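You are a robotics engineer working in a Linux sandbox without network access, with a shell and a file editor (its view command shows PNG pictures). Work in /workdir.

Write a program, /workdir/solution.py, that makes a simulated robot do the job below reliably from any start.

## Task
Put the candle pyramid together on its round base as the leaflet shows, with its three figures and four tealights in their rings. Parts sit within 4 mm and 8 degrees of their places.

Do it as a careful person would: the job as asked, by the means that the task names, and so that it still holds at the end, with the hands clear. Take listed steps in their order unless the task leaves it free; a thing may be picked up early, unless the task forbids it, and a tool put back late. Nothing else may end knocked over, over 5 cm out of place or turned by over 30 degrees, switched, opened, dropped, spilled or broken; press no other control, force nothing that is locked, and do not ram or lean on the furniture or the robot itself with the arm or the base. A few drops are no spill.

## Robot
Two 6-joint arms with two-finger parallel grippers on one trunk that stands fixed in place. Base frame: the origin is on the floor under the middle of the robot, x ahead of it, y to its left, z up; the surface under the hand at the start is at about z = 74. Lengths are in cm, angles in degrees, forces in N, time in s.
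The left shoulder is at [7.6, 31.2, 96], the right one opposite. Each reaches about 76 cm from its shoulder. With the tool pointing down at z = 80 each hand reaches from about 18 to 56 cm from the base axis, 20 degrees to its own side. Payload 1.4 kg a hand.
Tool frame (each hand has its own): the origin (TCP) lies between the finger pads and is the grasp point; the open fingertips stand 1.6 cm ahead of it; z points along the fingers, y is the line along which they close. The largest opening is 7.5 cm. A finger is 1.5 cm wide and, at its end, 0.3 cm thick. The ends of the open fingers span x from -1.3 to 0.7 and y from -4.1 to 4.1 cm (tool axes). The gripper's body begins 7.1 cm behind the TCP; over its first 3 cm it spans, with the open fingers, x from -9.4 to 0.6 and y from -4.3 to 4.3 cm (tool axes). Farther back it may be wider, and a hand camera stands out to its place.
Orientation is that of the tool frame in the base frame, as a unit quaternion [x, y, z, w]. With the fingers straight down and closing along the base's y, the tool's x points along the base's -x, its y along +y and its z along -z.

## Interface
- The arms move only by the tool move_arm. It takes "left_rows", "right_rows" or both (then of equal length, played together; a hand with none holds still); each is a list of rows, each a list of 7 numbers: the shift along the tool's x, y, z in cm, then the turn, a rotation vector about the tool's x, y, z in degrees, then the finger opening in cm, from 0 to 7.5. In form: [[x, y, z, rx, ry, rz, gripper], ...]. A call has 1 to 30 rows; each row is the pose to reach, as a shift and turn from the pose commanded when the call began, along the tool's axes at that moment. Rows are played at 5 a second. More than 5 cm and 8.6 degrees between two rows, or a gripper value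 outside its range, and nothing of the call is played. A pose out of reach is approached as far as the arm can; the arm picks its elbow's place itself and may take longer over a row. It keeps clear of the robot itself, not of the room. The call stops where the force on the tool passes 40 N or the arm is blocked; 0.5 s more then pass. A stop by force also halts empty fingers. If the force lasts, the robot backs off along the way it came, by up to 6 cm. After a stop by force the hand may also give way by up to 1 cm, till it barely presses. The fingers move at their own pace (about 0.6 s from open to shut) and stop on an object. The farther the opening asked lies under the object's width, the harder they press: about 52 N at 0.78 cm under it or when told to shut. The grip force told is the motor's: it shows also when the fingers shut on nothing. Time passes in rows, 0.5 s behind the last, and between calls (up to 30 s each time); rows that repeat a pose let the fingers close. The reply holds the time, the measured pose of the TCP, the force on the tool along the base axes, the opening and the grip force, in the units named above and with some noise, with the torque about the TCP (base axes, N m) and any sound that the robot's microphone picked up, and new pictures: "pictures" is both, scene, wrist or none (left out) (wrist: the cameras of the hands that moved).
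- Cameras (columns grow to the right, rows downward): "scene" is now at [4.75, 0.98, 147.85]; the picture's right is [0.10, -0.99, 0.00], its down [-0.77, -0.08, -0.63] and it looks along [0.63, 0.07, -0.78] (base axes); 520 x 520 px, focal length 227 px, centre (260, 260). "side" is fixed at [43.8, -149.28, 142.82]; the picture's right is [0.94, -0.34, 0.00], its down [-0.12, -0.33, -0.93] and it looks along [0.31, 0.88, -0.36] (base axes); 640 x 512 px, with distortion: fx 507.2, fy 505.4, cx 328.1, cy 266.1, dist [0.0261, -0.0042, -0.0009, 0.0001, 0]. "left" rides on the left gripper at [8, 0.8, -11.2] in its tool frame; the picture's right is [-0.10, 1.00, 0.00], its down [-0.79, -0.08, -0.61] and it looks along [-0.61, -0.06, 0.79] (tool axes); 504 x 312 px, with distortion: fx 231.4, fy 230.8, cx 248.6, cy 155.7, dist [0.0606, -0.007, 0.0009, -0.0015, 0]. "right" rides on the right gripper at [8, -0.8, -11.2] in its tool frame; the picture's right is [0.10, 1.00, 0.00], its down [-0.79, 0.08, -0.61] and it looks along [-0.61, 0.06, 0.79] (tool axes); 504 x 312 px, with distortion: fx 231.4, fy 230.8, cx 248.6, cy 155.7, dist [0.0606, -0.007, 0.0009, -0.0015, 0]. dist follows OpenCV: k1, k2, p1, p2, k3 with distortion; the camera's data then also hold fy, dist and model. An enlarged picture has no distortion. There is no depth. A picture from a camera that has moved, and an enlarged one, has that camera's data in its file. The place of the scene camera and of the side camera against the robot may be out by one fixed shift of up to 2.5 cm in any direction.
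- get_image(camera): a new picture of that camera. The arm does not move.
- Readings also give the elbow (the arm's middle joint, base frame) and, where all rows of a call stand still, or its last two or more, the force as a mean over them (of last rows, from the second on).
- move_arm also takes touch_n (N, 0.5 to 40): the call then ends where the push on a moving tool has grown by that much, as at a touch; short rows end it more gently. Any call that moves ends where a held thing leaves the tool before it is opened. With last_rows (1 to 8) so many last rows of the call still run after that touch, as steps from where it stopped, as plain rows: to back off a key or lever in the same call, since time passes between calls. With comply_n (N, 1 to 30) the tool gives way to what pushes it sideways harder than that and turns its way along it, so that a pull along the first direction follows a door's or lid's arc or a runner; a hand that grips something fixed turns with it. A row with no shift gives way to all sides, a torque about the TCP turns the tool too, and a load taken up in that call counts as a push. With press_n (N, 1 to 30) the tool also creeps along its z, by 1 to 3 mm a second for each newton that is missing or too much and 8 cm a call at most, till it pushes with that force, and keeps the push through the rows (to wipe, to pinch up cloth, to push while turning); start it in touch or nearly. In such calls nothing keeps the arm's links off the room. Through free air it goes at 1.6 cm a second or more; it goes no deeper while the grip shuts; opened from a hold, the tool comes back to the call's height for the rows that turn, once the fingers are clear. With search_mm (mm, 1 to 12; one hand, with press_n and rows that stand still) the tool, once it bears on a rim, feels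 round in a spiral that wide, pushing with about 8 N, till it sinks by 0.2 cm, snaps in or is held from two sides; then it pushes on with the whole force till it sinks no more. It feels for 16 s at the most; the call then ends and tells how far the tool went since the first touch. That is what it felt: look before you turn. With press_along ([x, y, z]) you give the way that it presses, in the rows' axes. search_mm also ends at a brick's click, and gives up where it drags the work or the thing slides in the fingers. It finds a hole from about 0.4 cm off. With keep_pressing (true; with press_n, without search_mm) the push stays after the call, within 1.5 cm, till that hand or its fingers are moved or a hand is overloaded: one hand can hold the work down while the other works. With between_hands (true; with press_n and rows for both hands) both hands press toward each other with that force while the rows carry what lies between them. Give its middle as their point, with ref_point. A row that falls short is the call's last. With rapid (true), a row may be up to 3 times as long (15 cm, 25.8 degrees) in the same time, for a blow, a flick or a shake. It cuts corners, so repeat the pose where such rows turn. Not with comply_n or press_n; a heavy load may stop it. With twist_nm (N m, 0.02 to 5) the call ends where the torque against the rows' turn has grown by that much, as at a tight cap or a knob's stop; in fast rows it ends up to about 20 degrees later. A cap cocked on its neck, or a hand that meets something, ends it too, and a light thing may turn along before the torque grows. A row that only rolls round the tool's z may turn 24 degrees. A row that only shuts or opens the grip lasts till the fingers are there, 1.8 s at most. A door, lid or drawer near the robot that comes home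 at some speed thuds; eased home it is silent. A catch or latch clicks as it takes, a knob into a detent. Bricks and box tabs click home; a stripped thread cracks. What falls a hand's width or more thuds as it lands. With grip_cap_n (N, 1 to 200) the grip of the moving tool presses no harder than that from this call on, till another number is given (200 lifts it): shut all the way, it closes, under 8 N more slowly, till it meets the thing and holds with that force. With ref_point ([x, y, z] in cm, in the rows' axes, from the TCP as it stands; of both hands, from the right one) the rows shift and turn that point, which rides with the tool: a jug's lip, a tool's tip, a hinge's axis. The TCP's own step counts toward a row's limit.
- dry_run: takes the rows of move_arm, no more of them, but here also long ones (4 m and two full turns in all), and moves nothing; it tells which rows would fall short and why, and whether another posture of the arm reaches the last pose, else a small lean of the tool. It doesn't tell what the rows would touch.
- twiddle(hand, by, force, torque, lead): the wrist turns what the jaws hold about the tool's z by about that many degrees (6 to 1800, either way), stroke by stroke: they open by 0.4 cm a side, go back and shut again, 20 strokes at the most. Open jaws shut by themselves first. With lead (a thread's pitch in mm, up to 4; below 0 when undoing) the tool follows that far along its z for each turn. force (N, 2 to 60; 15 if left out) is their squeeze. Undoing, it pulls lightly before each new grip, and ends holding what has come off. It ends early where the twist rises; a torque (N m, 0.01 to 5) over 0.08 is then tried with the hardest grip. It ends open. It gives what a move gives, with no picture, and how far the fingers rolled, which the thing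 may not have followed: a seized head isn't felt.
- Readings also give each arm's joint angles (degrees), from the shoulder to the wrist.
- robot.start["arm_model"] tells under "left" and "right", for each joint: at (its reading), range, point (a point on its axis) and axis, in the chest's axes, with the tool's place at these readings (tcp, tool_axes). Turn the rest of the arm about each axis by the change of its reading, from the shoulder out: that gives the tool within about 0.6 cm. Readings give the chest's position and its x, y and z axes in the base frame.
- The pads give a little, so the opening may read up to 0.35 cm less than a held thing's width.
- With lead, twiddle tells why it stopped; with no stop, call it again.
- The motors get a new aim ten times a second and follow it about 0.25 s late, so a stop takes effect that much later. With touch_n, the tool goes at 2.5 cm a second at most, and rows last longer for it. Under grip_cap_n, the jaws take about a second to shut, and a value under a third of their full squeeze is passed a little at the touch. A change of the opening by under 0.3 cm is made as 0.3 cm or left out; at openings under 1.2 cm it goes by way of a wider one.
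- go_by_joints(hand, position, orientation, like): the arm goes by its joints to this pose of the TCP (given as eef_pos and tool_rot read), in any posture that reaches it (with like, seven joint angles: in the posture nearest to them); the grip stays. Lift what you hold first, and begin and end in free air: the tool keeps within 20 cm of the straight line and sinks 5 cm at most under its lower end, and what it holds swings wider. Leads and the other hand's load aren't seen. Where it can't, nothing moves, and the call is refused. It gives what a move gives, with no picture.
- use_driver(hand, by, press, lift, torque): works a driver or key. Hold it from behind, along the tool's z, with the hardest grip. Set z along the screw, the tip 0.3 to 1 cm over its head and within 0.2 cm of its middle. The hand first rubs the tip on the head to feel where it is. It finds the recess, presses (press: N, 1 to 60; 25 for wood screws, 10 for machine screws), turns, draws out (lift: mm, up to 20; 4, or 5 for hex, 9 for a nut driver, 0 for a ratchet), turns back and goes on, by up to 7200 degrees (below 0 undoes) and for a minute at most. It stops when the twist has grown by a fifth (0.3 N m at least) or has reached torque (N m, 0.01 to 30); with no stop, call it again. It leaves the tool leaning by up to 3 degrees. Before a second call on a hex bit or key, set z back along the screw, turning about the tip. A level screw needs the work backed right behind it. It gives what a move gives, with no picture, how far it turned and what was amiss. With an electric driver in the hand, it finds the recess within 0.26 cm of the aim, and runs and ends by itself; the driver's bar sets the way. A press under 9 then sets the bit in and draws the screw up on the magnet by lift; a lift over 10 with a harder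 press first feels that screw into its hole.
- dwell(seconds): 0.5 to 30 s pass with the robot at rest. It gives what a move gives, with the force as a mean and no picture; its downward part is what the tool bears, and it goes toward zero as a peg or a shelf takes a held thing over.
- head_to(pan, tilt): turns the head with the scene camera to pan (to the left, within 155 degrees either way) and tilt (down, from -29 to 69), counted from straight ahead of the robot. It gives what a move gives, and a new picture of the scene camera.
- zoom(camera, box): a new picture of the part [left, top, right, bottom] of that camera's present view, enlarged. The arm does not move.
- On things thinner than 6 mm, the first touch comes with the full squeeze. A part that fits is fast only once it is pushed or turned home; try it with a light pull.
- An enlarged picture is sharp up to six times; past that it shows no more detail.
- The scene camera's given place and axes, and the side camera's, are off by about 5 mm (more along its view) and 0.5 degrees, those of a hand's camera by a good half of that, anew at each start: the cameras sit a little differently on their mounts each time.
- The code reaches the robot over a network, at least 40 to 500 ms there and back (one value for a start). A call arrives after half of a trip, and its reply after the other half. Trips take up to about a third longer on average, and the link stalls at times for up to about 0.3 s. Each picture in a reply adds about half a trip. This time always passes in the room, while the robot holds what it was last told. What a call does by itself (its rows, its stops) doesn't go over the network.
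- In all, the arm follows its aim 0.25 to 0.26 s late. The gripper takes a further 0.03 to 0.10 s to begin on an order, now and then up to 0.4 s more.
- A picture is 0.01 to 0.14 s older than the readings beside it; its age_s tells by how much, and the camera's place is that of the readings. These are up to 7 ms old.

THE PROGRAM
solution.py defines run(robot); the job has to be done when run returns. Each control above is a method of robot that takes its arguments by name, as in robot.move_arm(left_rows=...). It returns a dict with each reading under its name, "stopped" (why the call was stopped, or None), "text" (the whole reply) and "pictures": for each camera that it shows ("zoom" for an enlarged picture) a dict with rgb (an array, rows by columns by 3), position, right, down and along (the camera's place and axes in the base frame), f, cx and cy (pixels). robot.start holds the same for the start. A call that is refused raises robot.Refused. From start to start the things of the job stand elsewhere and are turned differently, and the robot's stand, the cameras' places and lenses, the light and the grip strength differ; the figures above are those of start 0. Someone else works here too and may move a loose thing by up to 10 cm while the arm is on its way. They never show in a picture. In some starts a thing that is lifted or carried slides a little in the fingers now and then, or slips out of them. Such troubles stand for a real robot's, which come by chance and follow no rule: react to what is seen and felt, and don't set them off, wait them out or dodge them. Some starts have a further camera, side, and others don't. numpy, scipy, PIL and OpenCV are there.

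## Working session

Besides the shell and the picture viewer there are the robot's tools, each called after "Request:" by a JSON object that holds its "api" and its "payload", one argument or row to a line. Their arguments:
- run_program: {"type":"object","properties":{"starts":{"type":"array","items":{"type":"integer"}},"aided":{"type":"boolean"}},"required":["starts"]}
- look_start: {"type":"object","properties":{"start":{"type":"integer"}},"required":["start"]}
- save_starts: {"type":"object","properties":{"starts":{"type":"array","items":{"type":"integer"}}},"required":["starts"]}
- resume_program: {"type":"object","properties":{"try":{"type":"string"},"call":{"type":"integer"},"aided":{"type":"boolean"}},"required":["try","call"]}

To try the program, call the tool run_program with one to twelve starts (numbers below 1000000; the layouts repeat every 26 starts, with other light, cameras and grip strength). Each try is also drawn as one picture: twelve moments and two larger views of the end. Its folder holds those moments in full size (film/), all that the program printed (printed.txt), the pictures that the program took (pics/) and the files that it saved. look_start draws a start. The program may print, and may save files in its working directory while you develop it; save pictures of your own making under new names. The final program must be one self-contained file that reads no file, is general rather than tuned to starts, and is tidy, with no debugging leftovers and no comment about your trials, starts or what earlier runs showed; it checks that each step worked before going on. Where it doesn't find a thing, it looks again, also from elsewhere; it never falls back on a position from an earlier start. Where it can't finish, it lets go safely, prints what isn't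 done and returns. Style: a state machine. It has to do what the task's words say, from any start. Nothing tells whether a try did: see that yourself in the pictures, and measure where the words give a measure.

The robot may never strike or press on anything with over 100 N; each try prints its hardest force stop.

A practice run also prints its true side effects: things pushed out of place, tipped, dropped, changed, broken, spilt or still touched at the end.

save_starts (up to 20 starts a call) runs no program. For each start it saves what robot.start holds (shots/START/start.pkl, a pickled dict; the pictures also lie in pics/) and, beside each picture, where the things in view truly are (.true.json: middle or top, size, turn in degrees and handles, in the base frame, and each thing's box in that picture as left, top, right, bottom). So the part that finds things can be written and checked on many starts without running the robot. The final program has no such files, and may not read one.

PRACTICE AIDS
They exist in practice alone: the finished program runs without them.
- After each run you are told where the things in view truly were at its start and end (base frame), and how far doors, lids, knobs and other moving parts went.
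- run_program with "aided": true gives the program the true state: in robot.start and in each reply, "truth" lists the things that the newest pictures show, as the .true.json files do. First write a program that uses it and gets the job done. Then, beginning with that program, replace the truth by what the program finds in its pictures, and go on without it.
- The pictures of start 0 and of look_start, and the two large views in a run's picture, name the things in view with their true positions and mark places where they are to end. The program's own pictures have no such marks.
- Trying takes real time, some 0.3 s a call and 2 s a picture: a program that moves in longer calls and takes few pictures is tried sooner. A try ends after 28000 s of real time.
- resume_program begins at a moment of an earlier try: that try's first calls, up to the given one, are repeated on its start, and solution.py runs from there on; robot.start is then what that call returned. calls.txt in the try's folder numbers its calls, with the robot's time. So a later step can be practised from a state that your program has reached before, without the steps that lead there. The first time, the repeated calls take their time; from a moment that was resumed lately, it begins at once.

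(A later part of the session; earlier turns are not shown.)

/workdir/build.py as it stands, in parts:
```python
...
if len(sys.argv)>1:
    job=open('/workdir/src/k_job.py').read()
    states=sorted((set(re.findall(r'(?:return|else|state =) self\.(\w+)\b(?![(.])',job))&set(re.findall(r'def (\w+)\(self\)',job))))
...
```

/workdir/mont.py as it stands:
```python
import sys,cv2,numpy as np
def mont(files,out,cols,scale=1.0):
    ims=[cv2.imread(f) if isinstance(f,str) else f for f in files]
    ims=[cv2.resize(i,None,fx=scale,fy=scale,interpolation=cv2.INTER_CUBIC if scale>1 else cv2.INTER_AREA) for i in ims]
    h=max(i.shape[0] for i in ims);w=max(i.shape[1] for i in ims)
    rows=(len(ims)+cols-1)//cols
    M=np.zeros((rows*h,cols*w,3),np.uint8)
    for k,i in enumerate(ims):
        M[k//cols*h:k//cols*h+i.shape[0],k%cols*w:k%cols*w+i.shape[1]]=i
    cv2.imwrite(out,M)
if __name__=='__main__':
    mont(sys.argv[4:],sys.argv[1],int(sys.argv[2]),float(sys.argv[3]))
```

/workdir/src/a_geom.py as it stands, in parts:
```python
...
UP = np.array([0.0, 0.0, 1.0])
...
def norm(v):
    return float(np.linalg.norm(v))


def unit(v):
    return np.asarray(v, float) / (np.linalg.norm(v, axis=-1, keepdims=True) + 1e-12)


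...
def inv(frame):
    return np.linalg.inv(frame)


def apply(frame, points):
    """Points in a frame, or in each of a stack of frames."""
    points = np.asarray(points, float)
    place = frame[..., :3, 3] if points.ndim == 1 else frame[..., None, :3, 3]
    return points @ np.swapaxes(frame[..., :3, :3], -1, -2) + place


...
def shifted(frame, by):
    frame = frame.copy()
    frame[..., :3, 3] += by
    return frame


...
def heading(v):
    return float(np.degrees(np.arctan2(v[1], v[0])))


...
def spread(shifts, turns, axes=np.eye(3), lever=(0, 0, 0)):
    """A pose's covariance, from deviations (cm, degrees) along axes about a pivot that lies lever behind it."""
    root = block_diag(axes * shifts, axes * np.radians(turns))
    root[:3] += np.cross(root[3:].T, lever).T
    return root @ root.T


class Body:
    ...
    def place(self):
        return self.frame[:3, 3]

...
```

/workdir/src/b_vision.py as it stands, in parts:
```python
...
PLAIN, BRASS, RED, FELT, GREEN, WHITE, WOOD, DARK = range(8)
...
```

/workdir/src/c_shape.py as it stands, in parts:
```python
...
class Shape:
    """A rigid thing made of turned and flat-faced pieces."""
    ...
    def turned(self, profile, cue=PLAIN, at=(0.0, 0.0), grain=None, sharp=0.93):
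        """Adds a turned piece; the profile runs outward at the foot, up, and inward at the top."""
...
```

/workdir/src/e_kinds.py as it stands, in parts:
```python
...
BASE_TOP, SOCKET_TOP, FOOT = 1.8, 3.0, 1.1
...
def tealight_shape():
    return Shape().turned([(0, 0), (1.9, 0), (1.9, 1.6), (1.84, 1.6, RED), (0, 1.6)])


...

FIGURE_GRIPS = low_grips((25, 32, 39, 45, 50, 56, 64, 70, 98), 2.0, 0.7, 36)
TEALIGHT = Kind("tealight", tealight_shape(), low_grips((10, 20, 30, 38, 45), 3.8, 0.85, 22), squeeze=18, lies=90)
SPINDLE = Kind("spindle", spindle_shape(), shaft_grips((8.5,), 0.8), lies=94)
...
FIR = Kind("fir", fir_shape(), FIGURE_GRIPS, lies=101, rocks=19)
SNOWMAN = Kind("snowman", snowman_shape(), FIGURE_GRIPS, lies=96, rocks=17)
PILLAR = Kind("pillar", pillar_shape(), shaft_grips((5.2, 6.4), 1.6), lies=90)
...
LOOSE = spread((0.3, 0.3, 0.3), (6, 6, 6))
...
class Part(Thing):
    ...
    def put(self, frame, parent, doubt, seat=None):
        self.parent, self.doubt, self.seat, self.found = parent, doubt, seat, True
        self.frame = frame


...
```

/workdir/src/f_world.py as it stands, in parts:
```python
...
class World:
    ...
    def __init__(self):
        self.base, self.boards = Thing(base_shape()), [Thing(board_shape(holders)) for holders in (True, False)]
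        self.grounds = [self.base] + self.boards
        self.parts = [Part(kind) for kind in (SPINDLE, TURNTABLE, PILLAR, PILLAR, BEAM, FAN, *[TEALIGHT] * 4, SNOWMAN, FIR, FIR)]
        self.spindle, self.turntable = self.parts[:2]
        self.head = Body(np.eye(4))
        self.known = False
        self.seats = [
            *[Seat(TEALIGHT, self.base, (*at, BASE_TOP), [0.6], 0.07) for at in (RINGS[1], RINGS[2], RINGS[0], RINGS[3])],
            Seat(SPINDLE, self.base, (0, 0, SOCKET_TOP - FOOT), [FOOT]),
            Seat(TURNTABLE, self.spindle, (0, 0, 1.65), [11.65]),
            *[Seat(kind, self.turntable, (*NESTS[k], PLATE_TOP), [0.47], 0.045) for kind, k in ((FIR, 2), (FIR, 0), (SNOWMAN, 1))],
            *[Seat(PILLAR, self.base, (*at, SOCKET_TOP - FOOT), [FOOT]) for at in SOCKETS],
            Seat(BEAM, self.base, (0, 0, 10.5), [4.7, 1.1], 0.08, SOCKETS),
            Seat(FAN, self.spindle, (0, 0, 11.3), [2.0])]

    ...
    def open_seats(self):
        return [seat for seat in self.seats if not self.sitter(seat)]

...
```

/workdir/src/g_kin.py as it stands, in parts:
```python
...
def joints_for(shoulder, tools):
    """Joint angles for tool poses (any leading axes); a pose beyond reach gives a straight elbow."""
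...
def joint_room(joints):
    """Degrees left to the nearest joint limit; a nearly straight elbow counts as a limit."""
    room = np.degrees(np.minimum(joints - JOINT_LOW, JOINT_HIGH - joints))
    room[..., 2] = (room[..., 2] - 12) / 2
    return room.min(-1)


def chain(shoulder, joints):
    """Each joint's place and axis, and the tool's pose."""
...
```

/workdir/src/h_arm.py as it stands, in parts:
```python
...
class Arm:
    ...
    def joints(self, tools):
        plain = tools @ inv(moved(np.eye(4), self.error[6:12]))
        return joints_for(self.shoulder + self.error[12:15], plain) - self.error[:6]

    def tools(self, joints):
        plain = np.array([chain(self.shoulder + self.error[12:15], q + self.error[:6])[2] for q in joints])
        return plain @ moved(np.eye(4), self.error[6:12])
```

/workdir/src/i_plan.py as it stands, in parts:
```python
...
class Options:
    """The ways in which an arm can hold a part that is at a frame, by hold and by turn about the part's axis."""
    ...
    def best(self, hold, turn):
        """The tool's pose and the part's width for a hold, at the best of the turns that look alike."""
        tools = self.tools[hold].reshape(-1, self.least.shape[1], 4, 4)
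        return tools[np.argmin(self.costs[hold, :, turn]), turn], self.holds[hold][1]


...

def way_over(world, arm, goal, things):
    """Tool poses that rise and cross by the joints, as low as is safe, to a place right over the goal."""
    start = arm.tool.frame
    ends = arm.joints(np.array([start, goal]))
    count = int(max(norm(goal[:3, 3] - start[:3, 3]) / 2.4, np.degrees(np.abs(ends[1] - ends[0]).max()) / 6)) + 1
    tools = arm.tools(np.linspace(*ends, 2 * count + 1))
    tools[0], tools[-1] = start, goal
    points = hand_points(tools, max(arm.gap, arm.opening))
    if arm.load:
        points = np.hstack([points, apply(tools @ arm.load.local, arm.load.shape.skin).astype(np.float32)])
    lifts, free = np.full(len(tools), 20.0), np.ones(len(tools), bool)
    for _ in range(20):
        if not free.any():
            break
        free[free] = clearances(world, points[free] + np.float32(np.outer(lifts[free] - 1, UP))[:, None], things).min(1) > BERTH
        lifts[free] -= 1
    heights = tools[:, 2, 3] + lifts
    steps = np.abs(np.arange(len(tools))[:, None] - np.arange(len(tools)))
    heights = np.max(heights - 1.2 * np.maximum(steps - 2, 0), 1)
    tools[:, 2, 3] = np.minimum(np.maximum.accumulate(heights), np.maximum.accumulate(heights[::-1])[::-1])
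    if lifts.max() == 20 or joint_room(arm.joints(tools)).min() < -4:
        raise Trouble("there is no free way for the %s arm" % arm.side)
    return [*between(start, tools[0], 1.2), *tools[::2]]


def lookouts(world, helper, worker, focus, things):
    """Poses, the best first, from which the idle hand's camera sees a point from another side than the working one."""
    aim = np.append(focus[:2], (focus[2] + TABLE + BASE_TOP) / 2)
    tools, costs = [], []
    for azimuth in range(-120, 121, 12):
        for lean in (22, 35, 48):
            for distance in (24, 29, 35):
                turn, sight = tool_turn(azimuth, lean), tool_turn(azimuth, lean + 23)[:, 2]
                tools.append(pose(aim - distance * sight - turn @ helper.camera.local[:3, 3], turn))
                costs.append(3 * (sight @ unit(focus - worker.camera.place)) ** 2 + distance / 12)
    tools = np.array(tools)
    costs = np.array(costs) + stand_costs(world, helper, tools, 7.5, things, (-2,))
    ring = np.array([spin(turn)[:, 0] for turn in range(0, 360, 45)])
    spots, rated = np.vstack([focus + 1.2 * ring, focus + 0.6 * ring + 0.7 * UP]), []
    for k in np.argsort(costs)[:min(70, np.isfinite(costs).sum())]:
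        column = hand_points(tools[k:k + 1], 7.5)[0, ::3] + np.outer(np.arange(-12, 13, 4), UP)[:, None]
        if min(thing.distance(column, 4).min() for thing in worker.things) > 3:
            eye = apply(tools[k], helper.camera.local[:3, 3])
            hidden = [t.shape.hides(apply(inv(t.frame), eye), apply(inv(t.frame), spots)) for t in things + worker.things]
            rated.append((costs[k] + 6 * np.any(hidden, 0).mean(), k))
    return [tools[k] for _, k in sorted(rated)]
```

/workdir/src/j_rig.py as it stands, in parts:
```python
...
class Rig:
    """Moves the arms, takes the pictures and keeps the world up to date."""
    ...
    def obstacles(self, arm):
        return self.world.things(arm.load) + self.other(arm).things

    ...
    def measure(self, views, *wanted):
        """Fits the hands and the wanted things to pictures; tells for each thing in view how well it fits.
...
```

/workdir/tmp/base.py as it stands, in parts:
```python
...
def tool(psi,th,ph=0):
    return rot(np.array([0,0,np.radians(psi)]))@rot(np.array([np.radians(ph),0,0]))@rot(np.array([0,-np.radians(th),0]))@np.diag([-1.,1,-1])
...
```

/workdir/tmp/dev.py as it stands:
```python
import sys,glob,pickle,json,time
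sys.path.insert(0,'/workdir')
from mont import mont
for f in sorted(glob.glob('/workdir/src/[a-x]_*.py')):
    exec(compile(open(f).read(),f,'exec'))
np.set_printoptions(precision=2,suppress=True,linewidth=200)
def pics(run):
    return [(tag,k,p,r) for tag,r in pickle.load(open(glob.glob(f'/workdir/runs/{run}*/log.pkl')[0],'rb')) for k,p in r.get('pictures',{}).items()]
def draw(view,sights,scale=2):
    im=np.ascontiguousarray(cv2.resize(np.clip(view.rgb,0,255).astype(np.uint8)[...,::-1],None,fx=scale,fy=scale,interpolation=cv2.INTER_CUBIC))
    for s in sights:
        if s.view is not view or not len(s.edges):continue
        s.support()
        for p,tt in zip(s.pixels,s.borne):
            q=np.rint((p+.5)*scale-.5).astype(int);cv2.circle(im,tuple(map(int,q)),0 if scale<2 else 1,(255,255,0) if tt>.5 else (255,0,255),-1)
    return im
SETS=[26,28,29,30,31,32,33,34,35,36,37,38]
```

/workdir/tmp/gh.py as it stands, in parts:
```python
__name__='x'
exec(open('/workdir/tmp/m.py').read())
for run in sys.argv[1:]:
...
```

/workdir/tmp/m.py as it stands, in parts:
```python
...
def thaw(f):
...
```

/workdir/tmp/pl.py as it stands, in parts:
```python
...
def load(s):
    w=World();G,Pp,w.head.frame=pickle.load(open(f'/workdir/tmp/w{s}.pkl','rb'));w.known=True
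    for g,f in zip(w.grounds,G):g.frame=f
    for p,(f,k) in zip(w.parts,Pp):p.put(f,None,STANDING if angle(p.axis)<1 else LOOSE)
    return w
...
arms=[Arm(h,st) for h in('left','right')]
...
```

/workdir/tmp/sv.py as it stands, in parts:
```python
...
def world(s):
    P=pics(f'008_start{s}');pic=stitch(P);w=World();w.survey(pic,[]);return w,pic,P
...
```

View /workdir/tmp/o.png

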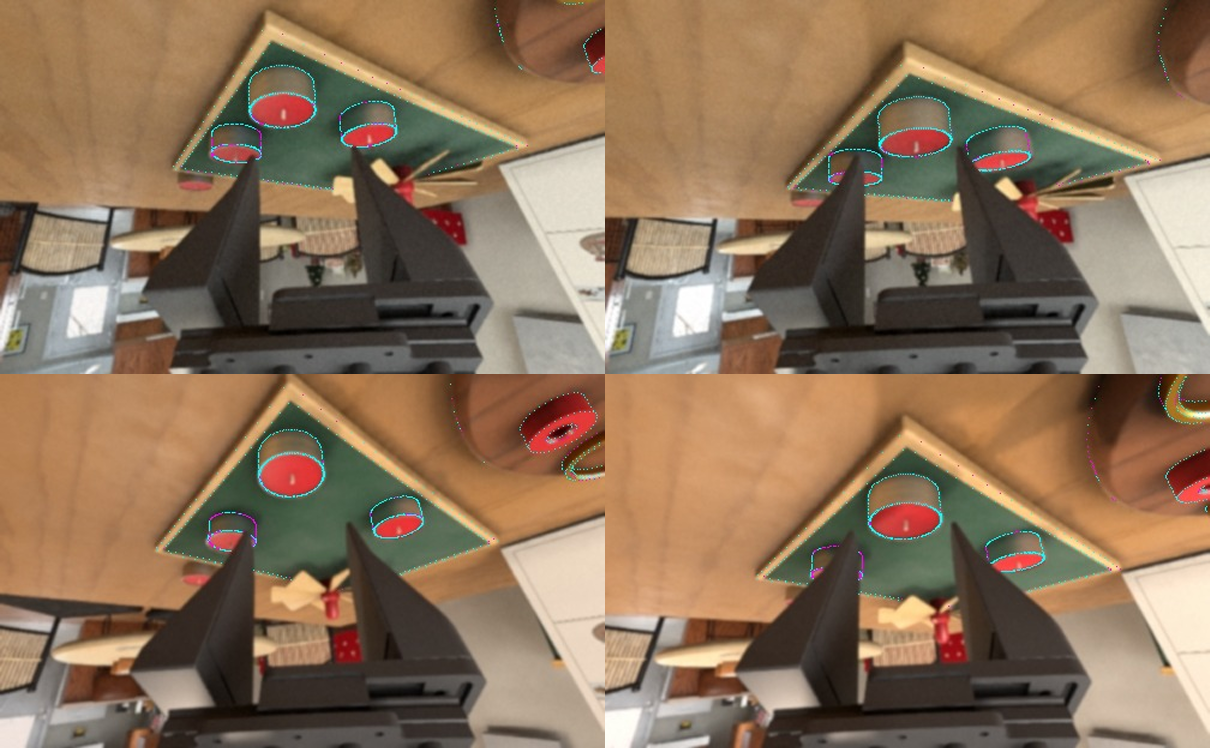

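```bash
cd /workdir && grep -v "^ *$" runs/014_start38/printed.txt | cut -c1-170 | sed -n '252,283p;370,400p'; grep -v "^ *$" runs/014_start26/printed.txt | cut -c1-170 | sed -n '247,256p'; ls runs/014_start38/m03[4-8]*.jpg runs/014_start38/m05[12]*.jpg; python - <<'E'
import json
d=json.load(open('/workdir/shots/3/pics/000_scene.true.json'))
for t in (d if isinstance(d,list) else d['things']): print(t)
E
```

```text
[320] 715s cpu 55 APPROACH fir at [52.05 16.03 75.  ] tilt 0 left hold -37/56 
    [323] look L 0.30/0.3 ba 84 br 91 br 87 pi 91 pi 89 cr 94 te 90 sn 79 FIR 0.83(0.10)
[323] 722s cpu 56 GRASP 
    [326] settle x2 miss [-0.04  0.02  0.05] lag [-0.14 -0.02  0.07  0.07  0.26  0.27]
    [327] look L 0.15/0.1 ba 85 br 84 br 41 pi 91 pi 93 cr 91 te 88 sn 77 FIR 0.62(0.10)
    [328] settle x1 miss [ 0.08 -0.    0.07] lag [-0.08 -0.02  0.12  0.19  0.16  0.23]
[330] 731s cpu 56 CARRY gap 1.92 force 32
    [332] look L 0.09/0.5 br 79 sp 84 FIR 0.66(0.07)
        part-seat [ 0.09 -0.05 12.97] tilt [1.1 0.4 0.5]
[333] 740s cpu 57 POST_WATCHER 
    [335] look R 0.10/0.3 ba 76 br 79 br 91 sp 81 tu 91 te 50 te 86 te 76 FIR 0.57(0.21)
[335] 747s cpu 58 LINE_UP 
    [342] settle x7 miss [-0.01  0.01  0.03] lag [-0.07 -0.08  0.21  0.04  0.17  0.19]
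    [344] look L 0.11/0.2 R 0.06/0.1 ba 74 br 67 br 47 sp 69 TURN 0.89(0.05) te 94 FIR 0.78(0.12)
        part-seat [-0.06  0.08  1.1 ] tilt [-3.5 -1.7 -0.9]
    [348] settle x4 miss [-0.   -0.02 -0.05] lag [-0.1  -0.05  0.24 -0.04  0.1   0.35]
    [350] look L 0.07/0.1 R 0.04/0.1 ba 80 br 70 br 69 sp 82 TURN 0.90(0.02) te 89 FIR 0.78(0.01)
        part-seat [-0.05  0.07  0.96] tilt [-3.8 -2.  -0.5]
    [359] settle x9 miss [-0.03 -0.01 -0.24] lag [ 0.23 -0.26  0.85 -0.51 -0.52  0.13]
    [361] look L 0.08/0.2 R 0.03/0.1 ba 72 br 33 br 82 sp 80 TURN 0.87(0.05) te 89 FIR 0.82(0.01)
        part-seat [0.03 0.08 0.85] tilt [-4.3 -1.6  0.3]
    [368] settle x7 miss [-0.   -0.   -0.19] lag [ 0.19 -0.21  0.87 -0.65 -0.53  0.14]
    [370] look L 0.03/0.2 R 0.07/0.1 ba 74 br 11 br 83 sp 62 TURN 0.38(0.06) te 88 FIR 0.85(0.03)
        part-seat [-0.07 -0.09  0.71] tilt [-0.8 -0.4 -0.5]
Trouble: the fir or its seat does not show where it should.
[370] 828s cpu 60 SURVEY 
    base [54.8  -4.43 74.  ] spin* turn* pill(50,12,t0) pill(56,12,t0) cros(68,19,t0) fan (64,-30,t0) teal* teal* teal* teal* snow(46,14,t0) fir(19,50,t56) fir(46,33,t101
[377] 853s cpu 62 CARRY gap 1.92 force 32
[377] 853s cpu 62 PUT_ASIDE 
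    [379] look L 0.20/0.6 ba 68 br 78 sp 53 tu 79 te 85 te 58 FIR 0.57(0.04)
[382] 868s cpu 63 CHOOSE 
[382] 869s cpu 64 APPROACH fir at [38.39 -4.3  74.  ] tilt 0 right hold 45/45 
[512] 1118s cpu 87 APPROACH pillar at [49.68 11.64 75.1 ] tilt 0 right hold 45/45 
    [515] look R 0.49/0.5 br 91 PILL 0.94(0.02) pi 91
[515] 1128s cpu 88 GRASP 
    [518] settle x2 miss [0.07 0.03 0.14] lag [-0.07  0.06  0.6   0.24 -0.3   0.38]
    [519] look R 0.09/0.1 ba 94 br 89 PILL 0.90(0.02) pi 94 te 95
    [520] settle x1 miss [-0.   -0.1  -0.05] lag [-0.07 -0.02  0.55  0.19 -0.22  0.27]
[522] 1136s cpu 89 CARRY gap 1.59 force 32
    [524] look R 0.19/0.6 BASE 0.36(0.15) br 87 sp 93 tu 88 PILL 0.86(0.08) te 92 sn 65 fi 74 fi 59
        part-seat [-0.2   0.57 11.02] tilt [0.2 0.9 0.2]
Trouble: the pillar or its seat does not show where it should.
[524] 1141s cpu 89 SURVEY 
    base [54.7  -4.46 74.01] spin* turn* pill(16,-50,t45) pill(56,12,t0) cros(68,20,t0) fan (64,-30,t0) teal* teal* teal* teal* snow* fir* fir*
[529] 1152s cpu 91 CARRY gap 1.59 force 32
    [531] look R 0.12/0.1 BASE 0.76(0.04) br 78 br 77 sp 92 tu 91 PILL 0.89(0.04) fa 90 te 67 te 45 te 86 sn 72 fi 76 fi 38
        part-seat [ 0.02 -0.3   4.04] tilt [-0.7  0.3 -0.3]
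[532] 1162s cpu 92 POST_WATCHER 
    [534] look L 0.10/0.1 ba 75 br 88 br 86 sp 85 PILL 0.80(0.10) pi 90 te 95 te 88 sn 66
[534] 1169s cpu 93 LINE_UP 
    [538] settle x4 miss [ 0.06 -0.07  0.05] lag [-0.06 -0.04  0.2   0.01 -0.02  0.37]
    [540] look L 0.14/0.1 R 0.09/0.1 BASE 0.86(0.07) br 76 sp 85 tu 97 PILL 0.94(0.09) te 95 sn 81 fi 77
        part-seat [0.08 0.09 1.53] tilt [ 0.6 -0.  -0.1]
[540] 1179s cpu 93 LOWER 
    [541] wiggle at height 0.93 [0.4  0.27 0.93]
       -> 0.09
    [544] look L 0.02/0.1 R 0.04/0.1 BASE 0.90(0.01) br 78 sp 86 tu 79 PILL 0.93(0.99) te 93 te 96 sn 81
        part-seat [-0.07 -0.04  0.12] tilt [-3.1  6.4 -0.1]
[544] 1194s cpu 94 RELEASE 
    [548] look L 0.01/0.1 R 0.03/0.3 BASE 0.85(0.01) br 75 sp 75 tu 94 PILL 0.91(0.10) te 96 te 96 sn 77 fi 88
        part-seat [-0.06 -0.02  0.02] tilt [-0.2  0.4 -0.3]
[548] 1200s cpu 94 CHOOSE 
[548] 1201s cpu 95 APPROACH pillar at [55.73 11.59 75.1 ] tilt 0 left hold -16/25 
[351] 763s cpu 76 APPROACH pillar at [48.28 22.75 75.1 ] tilt 0 left hold -8/25 
    [354] look L 0.09/0.3 ba 82 br 89 br 83 sp 77 tu 88 pi 77 PILL 0.81(0.02) te 87 sn 76 fi 77
[354] 772s cpu 77 GRASP 
    [356] settle x1 miss [-0.03  0.07 -0.05] lag [-0.11  0.05  0.35 -0.07  0.16  0.23]
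    [357] look L 0.08/0.2 ba 85 br 93 br 77 sp 70 tu 90 pi 79 PILL 0.84(0.00) te 90 te 92 sn 72 fi 59 fi 72
    [359] settle x2 miss [-0.   -0.05 -0.08] lag [-0.    0.04  0.42 -0.14 -0.25  0.26]
[361] 783s cpu 77 CARRY gap 1.58 force 32
Trouble: there is no free way for the left arm.
[361] 783s cpu 77 SURVEY 
    base [51.77  5.62 74.01] spin* turn* pill(54,23,t0) pill(18,50,t25) cros(67,31,t0) fan (62,-27,t0) teal* teal* teal* teal* snow* fir* fir*
runs/014_start38/m0344.jpg
runs/014_start38/m0350.jpg
runs/014_start38/m0361.jpg
runs/014_start38/m0370.jpg
runs/014_start38/m0379.jpg
runs/014_start38/m0385.jpg
runs/014_start38/m0388.jpg
runs/014_start38/m0512.jpg
runs/014_start38/m0515.jpg
runs/014_start38/m0519.jpg
runs/014_start38/m0524.jpg
{'name': 'round pyramid base', 'centre': [51.5, -3.0, 75.5], 'size': [22.0, 22.0, 3.0], 'yaw': -90.0, 'tilt': 0, 'foot_top_z': [74.0, 77.0], 'box': [235, 266, 294, 319]}
{'name': 'pyramid spindle', 'centre': [60.0, 14.0, 81.7], 'size': [2.4, 2.4, 13.3], 'yaw': -90.0, 'tilt': 0, 'foot_top_z': [75.1, 88.4], 'box': [215, 248, 224, 272]}
{'name': 'turned pyramid pillar', 'centre': [54.0, 14.0, 79.9], 'size': [1.7, 1.7, 9.7], 'yaw': -90.0, 'tilt': 0, 'foot_top_z': [75.1, 84.8], 'box': [214, 268, 222, 285]}
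{'name': 'turned pyramid pillar', 'centre': [48.0, 14.0, 79.9], 'size': [1.7, 1.7, 9.7], 'yaw': -90.0, 'tilt': 0, 'foot_top_z': [75.1, 84.8], 'box': [211, 282, 220, 299]}
{'name': 'red cross beam', 'centre': [66.3, 22.0, 76.2], 'size': [18.0, 2.4, 0.9], 'yaw': -90.0, 'tilt': 0, 'foot_top_z': [75.8, 76.7], 'box': [180, 254, 225, 260]}
{'name': 'white pyramid turntable', 'centre': [55.7, 26.5, 76.7], 'size': [10.4, 10.4, 3.4], 'yaw': -90.0, 'tilt': 0, 'foot_top_z': [75.0, 78.4], 'box': [173, 269, 201, 292]}
{'name': 'turned snowman figure', 'centre': [45.7, 20.6, 77.6], 'size': [2.0, 2.0, 5.2], 'yaw': 21.0, 'tilt': 0, 'foot_top_z': [75.0, 80.2], 'box': [194, 295, 201, 306]}
{'name': 'turned fir figure', 'centre': [44.1, 33.7, 76.6], 'size': [2.1, 2.1, 5.2], 'yaw': -110.0, 'tilt': 0, 'foot_top_z': [74.0, 79.2], 'box': [156, 302, 164, 312]}
{'name': 'turned fir figure', 'centre': [52.9, 18.5, 77.6], 'size': [2.1, 2.1, 5.2], 'yaw': 39.0, 'tilt': 0, 'foot_top_z': [75.0, 80.2], 'box': [204, 279, 210, 289]}
{'name': 'wooden fan wheel', 'centre': [62.3, -28.8, 77.6], 'size': [15.6, 15.6, 5.3], 'yaw': 93.0, 'tilt': 0, 'foot_top_z': [75.0, 80.3], 'box': [312, 249, 325, 260]}
{'name': 'red pyramid tealight', 'centre': [43.0, -20.8, 75.8], 'size': [3.8, 3.8, 1.7], 'yaw': -90.0, 'tilt': 0, 'foot_top_z': [75.0, 76.7], 'box': [311, 304, 323, 316]}
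{'name': 'red pyramid tealight', 'centre': [47.2, -30.1, 75.8], 'size': [3.8, 3.8, 1.7], 'yaw': 1.0, 'tilt': 0, 'foot_top_z': [75.0, 76.7]}
{'name': 'red pyramid tealight', 'centre': [43.3, -41.2, 74.8], 'size': [3.8, 3.8, 1.7], 'yaw': -180.0, 'tilt': 0, 'foot_top_z': [74.0, 75.7], 'box': [368, 304, 381, 316]}
{'name': 'red pyramid tealight', 'centre': [50.0, -20.8, 75.8], 'size': [3.8, 3.8, 1.7], 'yaw': -90.0, 'tilt': 0, 'foot_top_z': [75.0, 76.7], 'box': [309, 287, 314, 298]}
{'name': 'fan wheel board', 'centre': [54.5, -28.0, 75.2], 'size': [21.0, 28.5, 2.4], 'yaw': -90.0, 'tilt': 0, 'foot_top_z': [74.0, 76.4], 'box': [299, 255, 369, 320]}
{'name': 'pillar board', 'centre': [54.5, 22.0, 75.2], 'size': [21.0, 28.5, 2.4], 'yaw': -90.0, 'tilt': 0, 'foot_top_z': [74.0, 76.4], 'box': [161, 255, 230, 319]}
```

```bash
cd /workdir && python mont.py tmp/o.png 1 1.1 runs/014_start38/m0344.jpg runs/014_start38/m0361.jpg runs/014_start38/m0370.jpg runs/014_start38/m0524.jpg
```

```text
(no output)
```

View /workdir/tmp/o.png

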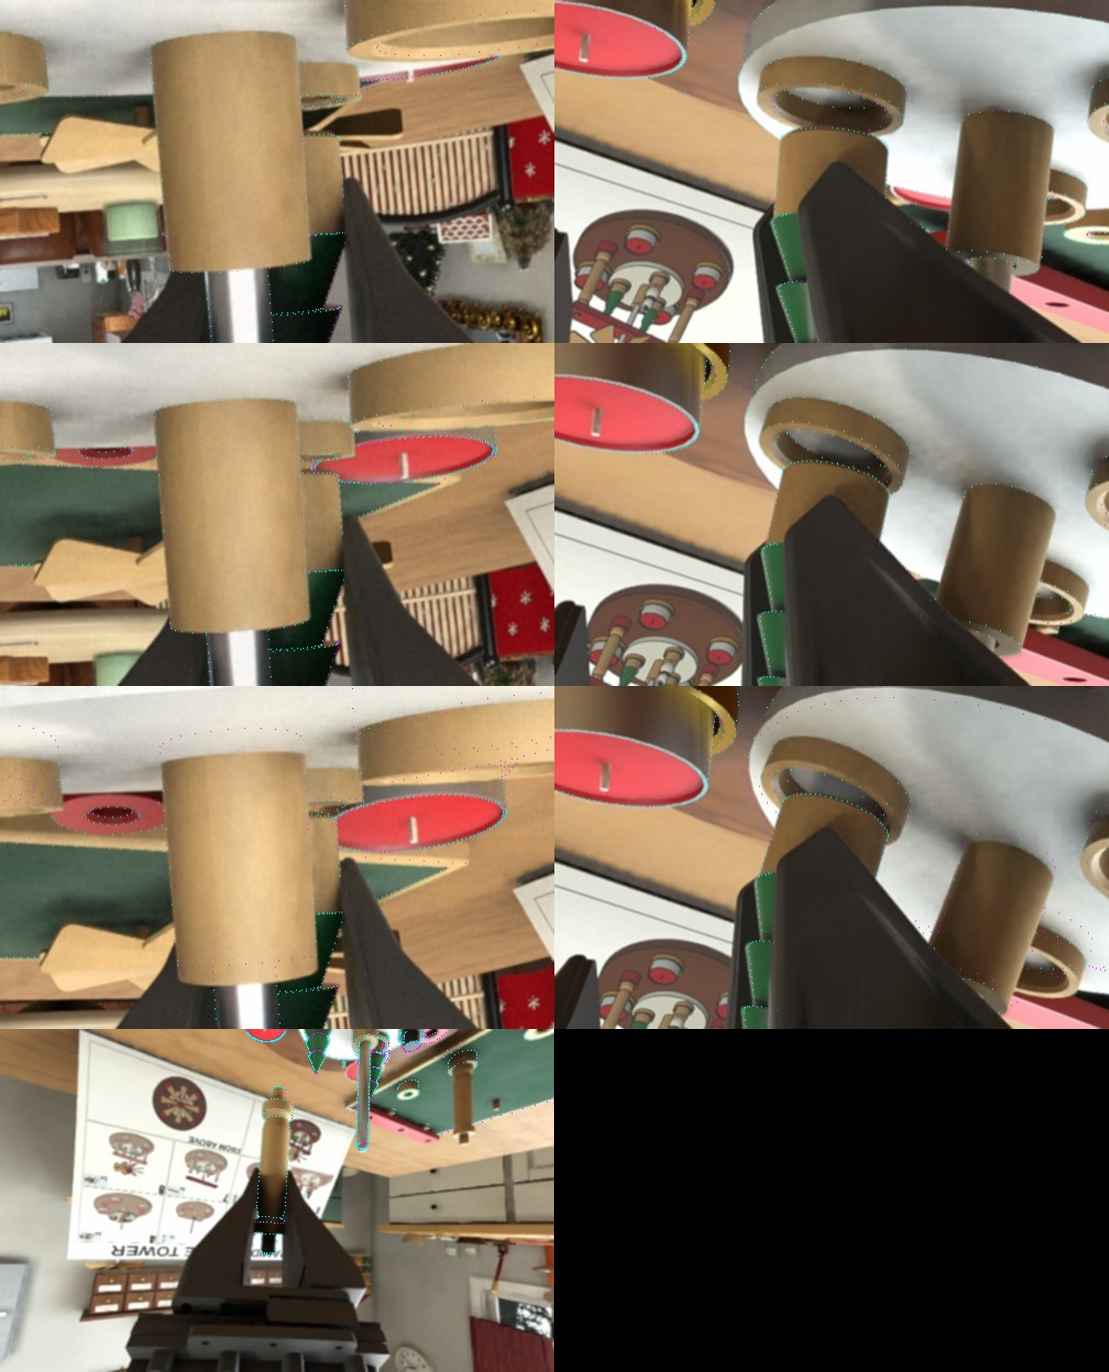

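```bash
cd /workdir && export OMP_NUM_THREADS=1 && cat tmp/pl.py && cat > tmp/nf.py <<'E'
__name__='x'
exec(open('/workdir/tmp/m.py').read())
rig,V=thaw('/workdir/runs/014_start26/m0357.pkl')
w=rig.world;arm=rig.arms[0];part=[p for p in w.parts if p.kind is PILLAR and p.place[0]<50][0]
arm.tool.local=shifted(arm.tool.frame,-UP);part.put(part.frame,arm.tool,LOOSE);arm.load=part;arm.gap=1.58;arm.opening=0
seat=w.open_seats()[0];print(seat.place)
o=Options(w,arm,part,seat.frame,[(inv(part.local),1.6,0)]);print(o.costs.round(1))
goal=shifted(o.best(0,0)[0],2.6*UP);print(goal)
for r in range(0,16,2):print(r,np.degrees(arm.joints(shifted(goal,r*UP))).round(),joint_room(arm.joints(shifted(goal,r*UP))))
import inspect
src=open('/workdir/src/i_plan.py').read();src=src[src.index('def way_over'):src.index('def lookouts')].replace("    if lifts.max() == 20","    print(lifts,tools[:,2,3],joint_room(arm.joints(tools)))\n    if lifts.max() == 20")
exec(src);way_over(w,arm,goal,rig.obstacles(arm))
E
timeout 100 python tmp/nf.py
```

```text
exec(open('/workdir/tmp/dev.py').read())
def load(s):
    w=World();G,Pp,w.head.frame=pickle.load(open(f'/workdir/tmp/w{s}.pkl','rb'));w.known=True
    for g,f in zip(w.grounds,G):g.frame=f
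    for p,(f,k) in zip(w.parts,Pp):p.put(f,None,STANDING if angle(p.axis)<1 else LOOSE)
    return w
st=pickle.load(open('/workdir/shots/3/start.pkl','rb'))
arms=[Arm(h,st) for h in('left','right')]
for a in arms:a.camera.local=inv(a.read)@camera_pose(st['pictures'][a.side])
def desc(T):
    z=T[:3,2];x=T[:3,0];h=heading(np.cross(T[:3,1],UP));return f'{h:.0f}/{np.degrees(np.arctan2(z@spin(h)[:,0],-z[2])):.0f}'
if __name__=='__main__':
  print(len(GRIPPER))
  for s in map(int,sys.argv[1:]) if sys.argv[1:] else SETS:
    w=load(s);out=f'{s} y0={w.base.place[1]:.0f} ';t0=time.time()
    for seat in w.seats:
        c=[(route(w,arms,p,seat.frame),p) for p in w.parts if p.kind is seat.kind and not p.seat]
        (cost,leg,stop),p=min(c,key=lambda c:c[0][0])
        out+=f'|{seat.kind.name[:3]} {cost:.0f}'
        if leg[1]:
            T,wd=leg[1].best(*leg[2:]);out+=f' {leg[1].arm.side[0]}{desc(T)}'
            if stop is None:
                o=Options(w,leg[1].arm,p,seat.frame,p.kind.holds);T2=o.best(*leg[2:])[0];out+='>'+desc(T2).split('/')[0]
            else: out+='>S'
        p.put(seat.frame,seat.parent,SOCKETED,seat)
    print(out,f't={time.time()-t0:.0f}',flush=True)
[51.81 -1.91 75.92]
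[[[1. ]
  [1.1]
  [1.5]
  [2.3]
  [inf]
  [inf]
  [inf]
  [inf]
  [inf]
  [inf]
  [inf]
  [inf]
  [inf]
  [inf]
  [inf]
  [inf]
  [inf]
  [inf]
  [inf]
  [inf]
  [inf]
  [inf]
  [inf]
  [inf]
  [inf]
  [inf]
  [inf]
  [inf]
  [inf]
  [inf]
  [inf]
  [inf]
  [inf]
  [inf]
  [inf]
  [inf]
  [inf]
  [inf]
  [2.7]
  [1.6]
  [1.2]
  [1. ]
  [0.9]
  [0.9]
  [0.9]
  [0.9]
  [0.9]
  [0.9]]]
[[-0.84  0.38  0.39 51.69]
 [ 0.35  0.92 -0.16 -1.79]
 [-0.42  0.   -0.91 85.13]
 [ 0.    0.    0.    1.  ]]
0 [-34.  57.  50.  49.   5. -10.] 12.201726815695231
2 [-34.  57.  46.  53.   5. -10.] 10.170302563536993
4 [-34.  57.  41.  58.   5. -10.] 7.519205152413457
6 [-34.  59.  34.  64.   5. -10.] 3.792349299401403
8 [-34.  65.  18.  75.   5. -10.] -4.2299323217385645
10 [-34.  65.  13.  79.   5. -10.] -6.28045007394732
12 [-34.  63.  13.  81.   5. -10.] -6.28045007394732
14 [-34.  61.  13.  82.   5. -10.] -6.28045007394732
[ 3.  3.  2.  1.  1.  1.  1.  2.  2.  2.  3.  6.  8.  8. 12. 13. 13. 11.  7.  6.  3.  1.  0.] [84.91 84.91 84.91 85.33 86.53 87.73 88.93 90.13 91.33 92.53 93.73 94.93 96.13 97.27 97.41 97.41 97.41 97.41 97.41 96.21 95.01 93.81 92.61] [30.25 31.42 32.6  34.   32.62 30.65 28.59 26.42 24.11 21.64 18.96 16.   12.61  8.66  6.18  3.65  0.39 -6.28 -6.28 -6.28 -6.28 -3.04 -0.76]Traceback (most recent call last):
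  File "/workdir/tmp/nf.py", line 12, in <module>
    exec(src);way_over(w,arm,goal,rig.obstacles(arm))
              ~~~~~~~~^^^^^^^^^^^^^^^^^^^^^^^^^^^^^^^
  File "<string>", line 23, in way_over
x.Trouble: there is no free way for the left arm
```

```bash
cd /workdir && export OMP_NUM_THREADS=1 && cat > tmp/sk.py <<'E'
__name__='x'
exec(open('/workdir/tmp/m.py').read())
def skel(a,T):
    P=chain(a.shoulder,joints_for(a.shoulder,T))[0]
    K=[P[1],P[2],P[3],P[4],apply(T,np.array([-4.4,0,-8.]))]
    return np.vstack([np.linspace(p,q,8) for p,q in zip(K,K[1:])])
rig=Rig(_R)
for run in sys.argv[1:]:
    last=None
    for f in sorted(glob.glob(f'/workdir/runs/{run}/m*.pkl')):
        d=pickle.load(open(f,'rb'))
        L=[k for k,a in enumerate(d['arms']) if a['load'] is not None]
        if L and len(d['views'])==1 and d['views'][0]['arm']!=L[0]:
            S=[skel(a,s['read']) for a,s in zip(rig.arms,d['arms'])];D=cdist(*S);i,j=np.unravel_index(D.argmin(),D.shape)
            T=d['arms'][1-L[0]]['read']
            print(run[-2:],f[-8:-4],'LR'[L[0]],'%.1f'%D.min(),i,j,'wrists',S[0][24].round(),S[1][24].round(),'az',round(heading(np.cross(T[:3,1],UP))))
E
timeout 100 python tmp/sk.py 014_start38 014_start26 014_start37 014_start28; grep -h "TEXT" runs/014_start{26,37,38}/printed.txt | cut -c1-150| head
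```

```text
38 0031 L 15.8 30 31 wrists [51.  6. 96.] [ 51. -17.  99.] az 72
38 0130 L 15.4 29 31 wrists [53.  5. 97.] [ 51. -17.  99.] az 72
38 0161 R 16.6 31 27 wrists [ 51.  14. 100.] [55. -9. 96.] az -74
38 0202 R 16.6 31 28 wrists [ 39.  25. 100.] [45.  2. 97.] az -74
38 0234 R 16.1 31 27 wrists [ 39.  13. 100.] [46. -8. 97.] az -74
38 0262 L 15.0 31 31 wrists [ 47.   1. 103.] [ 41. -21. 100.] az 60
38 0296 L 15.8 31 31 wrists [ 43.  -2. 108.] [ 50. -24. 106.] az 84
38 0335 L 12.7 31 31 wrists [49.  6. 96.] [ 43. -17.  99.] az 48
38 0397 R 18.7 31 31 wrists [ 32.   3. 101.] [ 52. -15.  97.] az -26
38 0430 L 17.9 26 31 wrists [43.  9. 94.] [ 29. -10. 102.] az 24
38 0474 L 15.4 31 31 wrists [41. -2. 99.] [ 47. -24. 101.] az 84
38 0534 R 19.1 31 22 wrists [ 29.   6. 102.] [ 46. -13.  99.] az -38
38 0562 L 20.4 27 31 wrists [ 49.   7. 103.] [ 29. -10. 101.] az 36
38 0599 L 17.9 25 31 wrists [ 46.  -1. 107.] [ 30. -18. 107.] az 36
38 0637 R 16.6 31 31 wrists [ 40.  17. 107.] [ 49.  -4. 111.] az -62
38 0667 L 15.9 31 31 wrists [ 46.   2. 111.] [ 42. -21. 106.] az 60
38 0704 L 15.9 31 31 wrists [ 46.   1. 112.] [ 41. -21. 106.] az 60
26 0031 L 17.2 29 31 wrists [53. 14. 96.] [ 55. -10.  99.] az 80
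26 0078 R 17.5 31 28 wrists [ 45.  21. 100.] [52. -2. 96.] az -60
26 0104 R 18.4 31 29 wrists [34. 33. 99.] [42.  8. 96.] az -61
26 0134 R 17.4 31 28 wrists [34. 21. 99.] [45. -1. 96.] az -60
26 0162 L 16.6 31 31 wrists [ 46.   9. 103.] [ 44. -15. 100.] az 68
26 0195 L 17.2 31 31 wrists [ 43.   8. 108.] [ 49. -16. 106.] az 80
26 0234 R 18.6 31 31 wrists [ 32.  13. 100.] [50. -7. 94.] az -25
26 0273 L 16.6 31 31 wrists [47. 18. 96.] [ 35.  -3. 100.] az 33
26 0320 L 17.3 30 31 wrists [40.  7. 98.] [ 51. -16. 101.] az 92
37 0031 R 25.4 31 31 wrists [ 54.  32. 101.] [52. -1. 95.] az -83
37 0058 R 18.3 31 29 wrists [54. 15. 99.] [ 54. -11.  97.] az -83
37 0091 R 18.1 31 27 wrists [33. 23. 99.] [45.  1. 97.] az -60
37 0127 R 18.0 31 28 wrists [38. 14. 99.] [ 45. -10.  97.] az -72
37 0153 L 17.0 31 31 wrists [ 47.   1. 104.] [ 41. -22.  99.] az 59
37 0186 L 21.9 31 31 wrists [ 42.  -2. 108.] [ 48. -31. 108.] az 83
37 0221 R 18.1 31 31 wrists [ 31.  -1. 100.] [ 53. -16.  97.] az -12
37 0258 L 21.7 30 31 wrists [48. 10. 97.] [ 28. -11. 102.] az 23
37 0293 L 17.6 31 31 wrists [41. -2. 99.] [ 50. -26. 101.] az 95
28 0034 L 16.9 28 31 wrists [55. 19. 98.] [ 54.  -5. 100.] az 82
28 0060 L 17.2 28 31 wrists [52.  9. 97.] [ 44. -14. 100.] az 58
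28 0094 L 17.7 29 31 wrists [41. 19. 97.] [ 42.  -6. 100.] az 82
28 0125 L 17.6 30 31 wrists [41.  9. 97.] [ 37. -16.  99.] az 70
28 0159 L 17.4 31 31 wrists [ 45.  14. 104.] [ 48. -11. 100.] az 82
28 0191 L 17.7 31 31 wrists [ 42.  13. 109.] [ 48. -12. 106.] az 82
28 0227 L 12.6 15 31 wrists [46.  1. 97.] [ 38.  -5. 120.] az -5
```

```bash
cd /workdir && export OMP_NUM_THREADS=1 && cat > tmp/th.py <<'E'
__name__='x'
exec(open('/workdir/tmp/m.py').read())
fs=['014_start38/m0144','014_start38/m0187','014_start38/m0220','014_start26/m0089','014_start37/m0042','014_start28/m0045','014_start38/m0136','014_start38/m0171']
for R,H,r2 in((1.9,1.6,1.84),(1.9,1.65,1.84),(1.9,1.7,1.84),(1.87,1.6,1.81),(1.93,1.65,1.87)):
    sh=Shape().turned([(0, 0), (R, 0), (R, H), (r2, H, RED), (0, H)]);out=[]
    for f in fs:
        rig,V=thaw('/workdir/runs/'+f+'.pkl');w=rig.world
        for p in w.parts:
            if p.kind is TEALIGHT:p.shape=sh
        seat=w.open_seats()[0];p=min([p for p in w.parts if p.kind is TEALIGHT],key=lambda p:norm(p.place-seat.place));p.doubt=LOOSE
        rig.measure(V,w.base,p);ft=rig.measure(V,w.base,p);out.append('%.2f/%.2f'%(ft[p],p.place[2]-seat.place[2]))
    print(R,H,*out)
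E
timeout 200 python tmp/th.py; python mont.py tmp/o.png 1 1.3 runs/014_start38/m0187.jpg; ls runs/014_start38/pics | sed -n 1,5p;  ls runs/014_start38/pics | grep -n "^18[5-7]"
```

```text
1.9 1.6 0.85/0.08 0.95/0.11 0.93/0.10 0.93/0.10 0.90/0.09 0.84/0.07 0.86/1.15 0.91/0.83
1.9 1.65 0.85/0.03 0.95/0.06 0.93/0.05 0.93/0.05 0.90/0.04 0.82/0.03 0.86/1.12 0.92/0.80
1.9 1.7 0.85/-0.02 0.95/0.01 0.93/-0.00 0.93/0.00 0.90/-0.00 0.83/-0.02 0.82/1.08 0.88/0.78
1.87 1.6 0.84/0.07 0.95/0.10 0.91/0.09 0.94/0.10 0.91/0.09 0.83/0.07 0.87/1.13 0.91/0.81
1.93 1.65 0.81/0.02 0.87/0.06 0.85/0.04 0.83/0.03 0.86/0.04 0.78/0.02 0.83/1.13 0.90/0.83
000_left.json
000_left.png
000_right.json
000_right.png
000_scene.json
```

View /workdir/tmp/o.png

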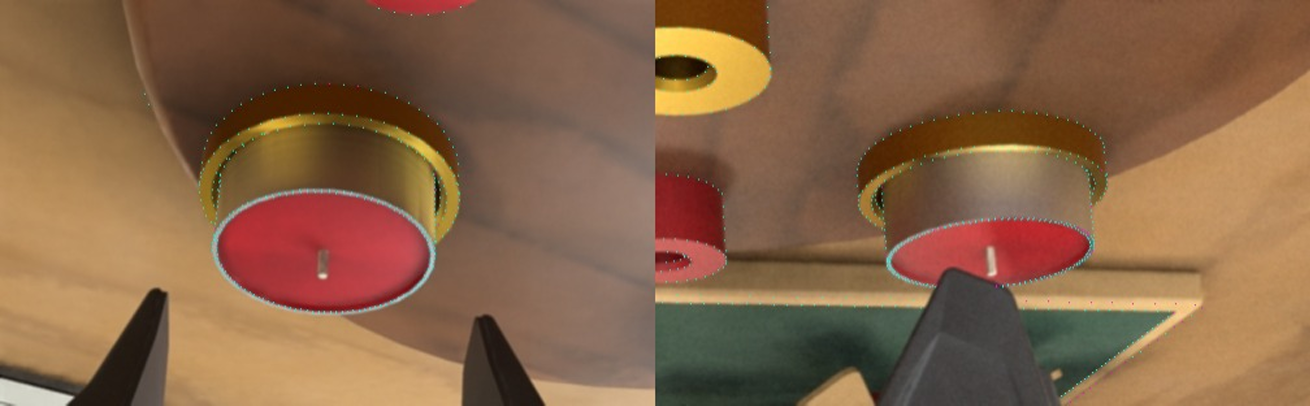

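```bash
cd /workdir && cp -r src old/src2 && python - <<'E'
import re
def sub(f,a,b,n=1):
    s=open(f).read();assert s.count(a)>=1,(f,a);open(f,'w').write(s.replace(a,b) if n==0 else s.replace(a,b,n))
e,f,h,i,j,k=['/workdir/src/'+x for x in('e_kinds.py','f_world.py','h_arm.py','i_plan.py','j_rig.py','k_job.py')]
sub(e,"(1.9, 1.6), (1.84, 1.6, RED), (0, 1.6)]","(1.9, 1.65), (1.84, 1.65, RED), (0, 1.65)]")
sub(f,"(*at, BASE_TOP), [0.6], 0.07)","(*at, BASE_TOP + 0.04), [0.56], 0.07)")
sub(f,"(0, 0, 11.3), [2.0])","(0, 0, 11.6), [1.7])")
sub(e,"3.8, 0.85, 22)","3.8, 0.92, 22)")
sub(e,"98), 2.0, 0.7, 36)","98), 2.0, 0.78, 36)")
E
export OMP_NUM_THREADS=1; cat > tmp/pg.py <<'E'
__name__='x'
exec(open('/workdir/tmp/m.py').read())
for run in sys.argv[1:]:
    F=sorted(glob.glob(f'/workdir/runs/{run}/m*.pkl'));L=[[(k,a['load']) for k,a in enumerate(pickle.load(open(f,'rb'))['arms']) if a['load'] is not None] for f in F]
    for n in range(1,len(F)):
        if L[n] and not L[n-1]:
            k,l=L[n][0];res=[]
            for dz in(0.02,0.1,0.3):
                rig,V=thaw(F[n-1]);p=rig.world.parts[l-3];a=rig.arms[k]
                if p.kind not in(TEALIGHT,FIR,SNOWMAN):break
                if dz>0.05:p.doubt=p.doubt+spread((dz,)*3,(0,0,0))
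                rig.measure(V,p);X=inv(a.tool.frame)@p.frame;fw=unit(inv(X)[:3,2]*(1,1,0));t=apply(inv(X),np.array([0,0,1.6]));res.append(np.array([t@fw,t[2]]))
            if res:print(F[n][-8:-4],p.kind.name[:4],res[1]-res[0],res[2]-res[0])
E
timeout 300 python tmp/pg.py 014_start38 014_start26
```

```text
0028 teal [-0.02  0.01] [-0.02  0.01]
0127 teal [ 0. -0.] [ 0. -0.]
0158 teal [-0.1   0.07] [-0.19  0.12]
0199 teal [-0.1  0.1] [-0.2   0.18]
0231 teal [-0.01  0.01] [-0.01  0.01]
0332 fir [ 0.05 -0.01] [ 0.05 -0.01]
0394 fir [0. 0.] [-0. -0.]
0427 fir [0.01 0.  ] [0.01 0.  ]
0471 snow [ 0.01 -0.  ] [ 0. -0.]
0028 teal [-0.03  0.02] [-0.05  0.03]
0075 teal [-0.03  0.01] [-0.04  0.02]
0101 teal [-0.07  0.05] [-0.17  0.11]
0131 teal [-0.05  0.04] [-0.08  0.07]
0231 fir [ 0.05 -0.01] [ 0.04 -0.01]
0270 fir [ 0.06 -0.02] [ 0.06 -0.02]
0317 snow [-0.12  0.05] [-0.18  0.07]
```

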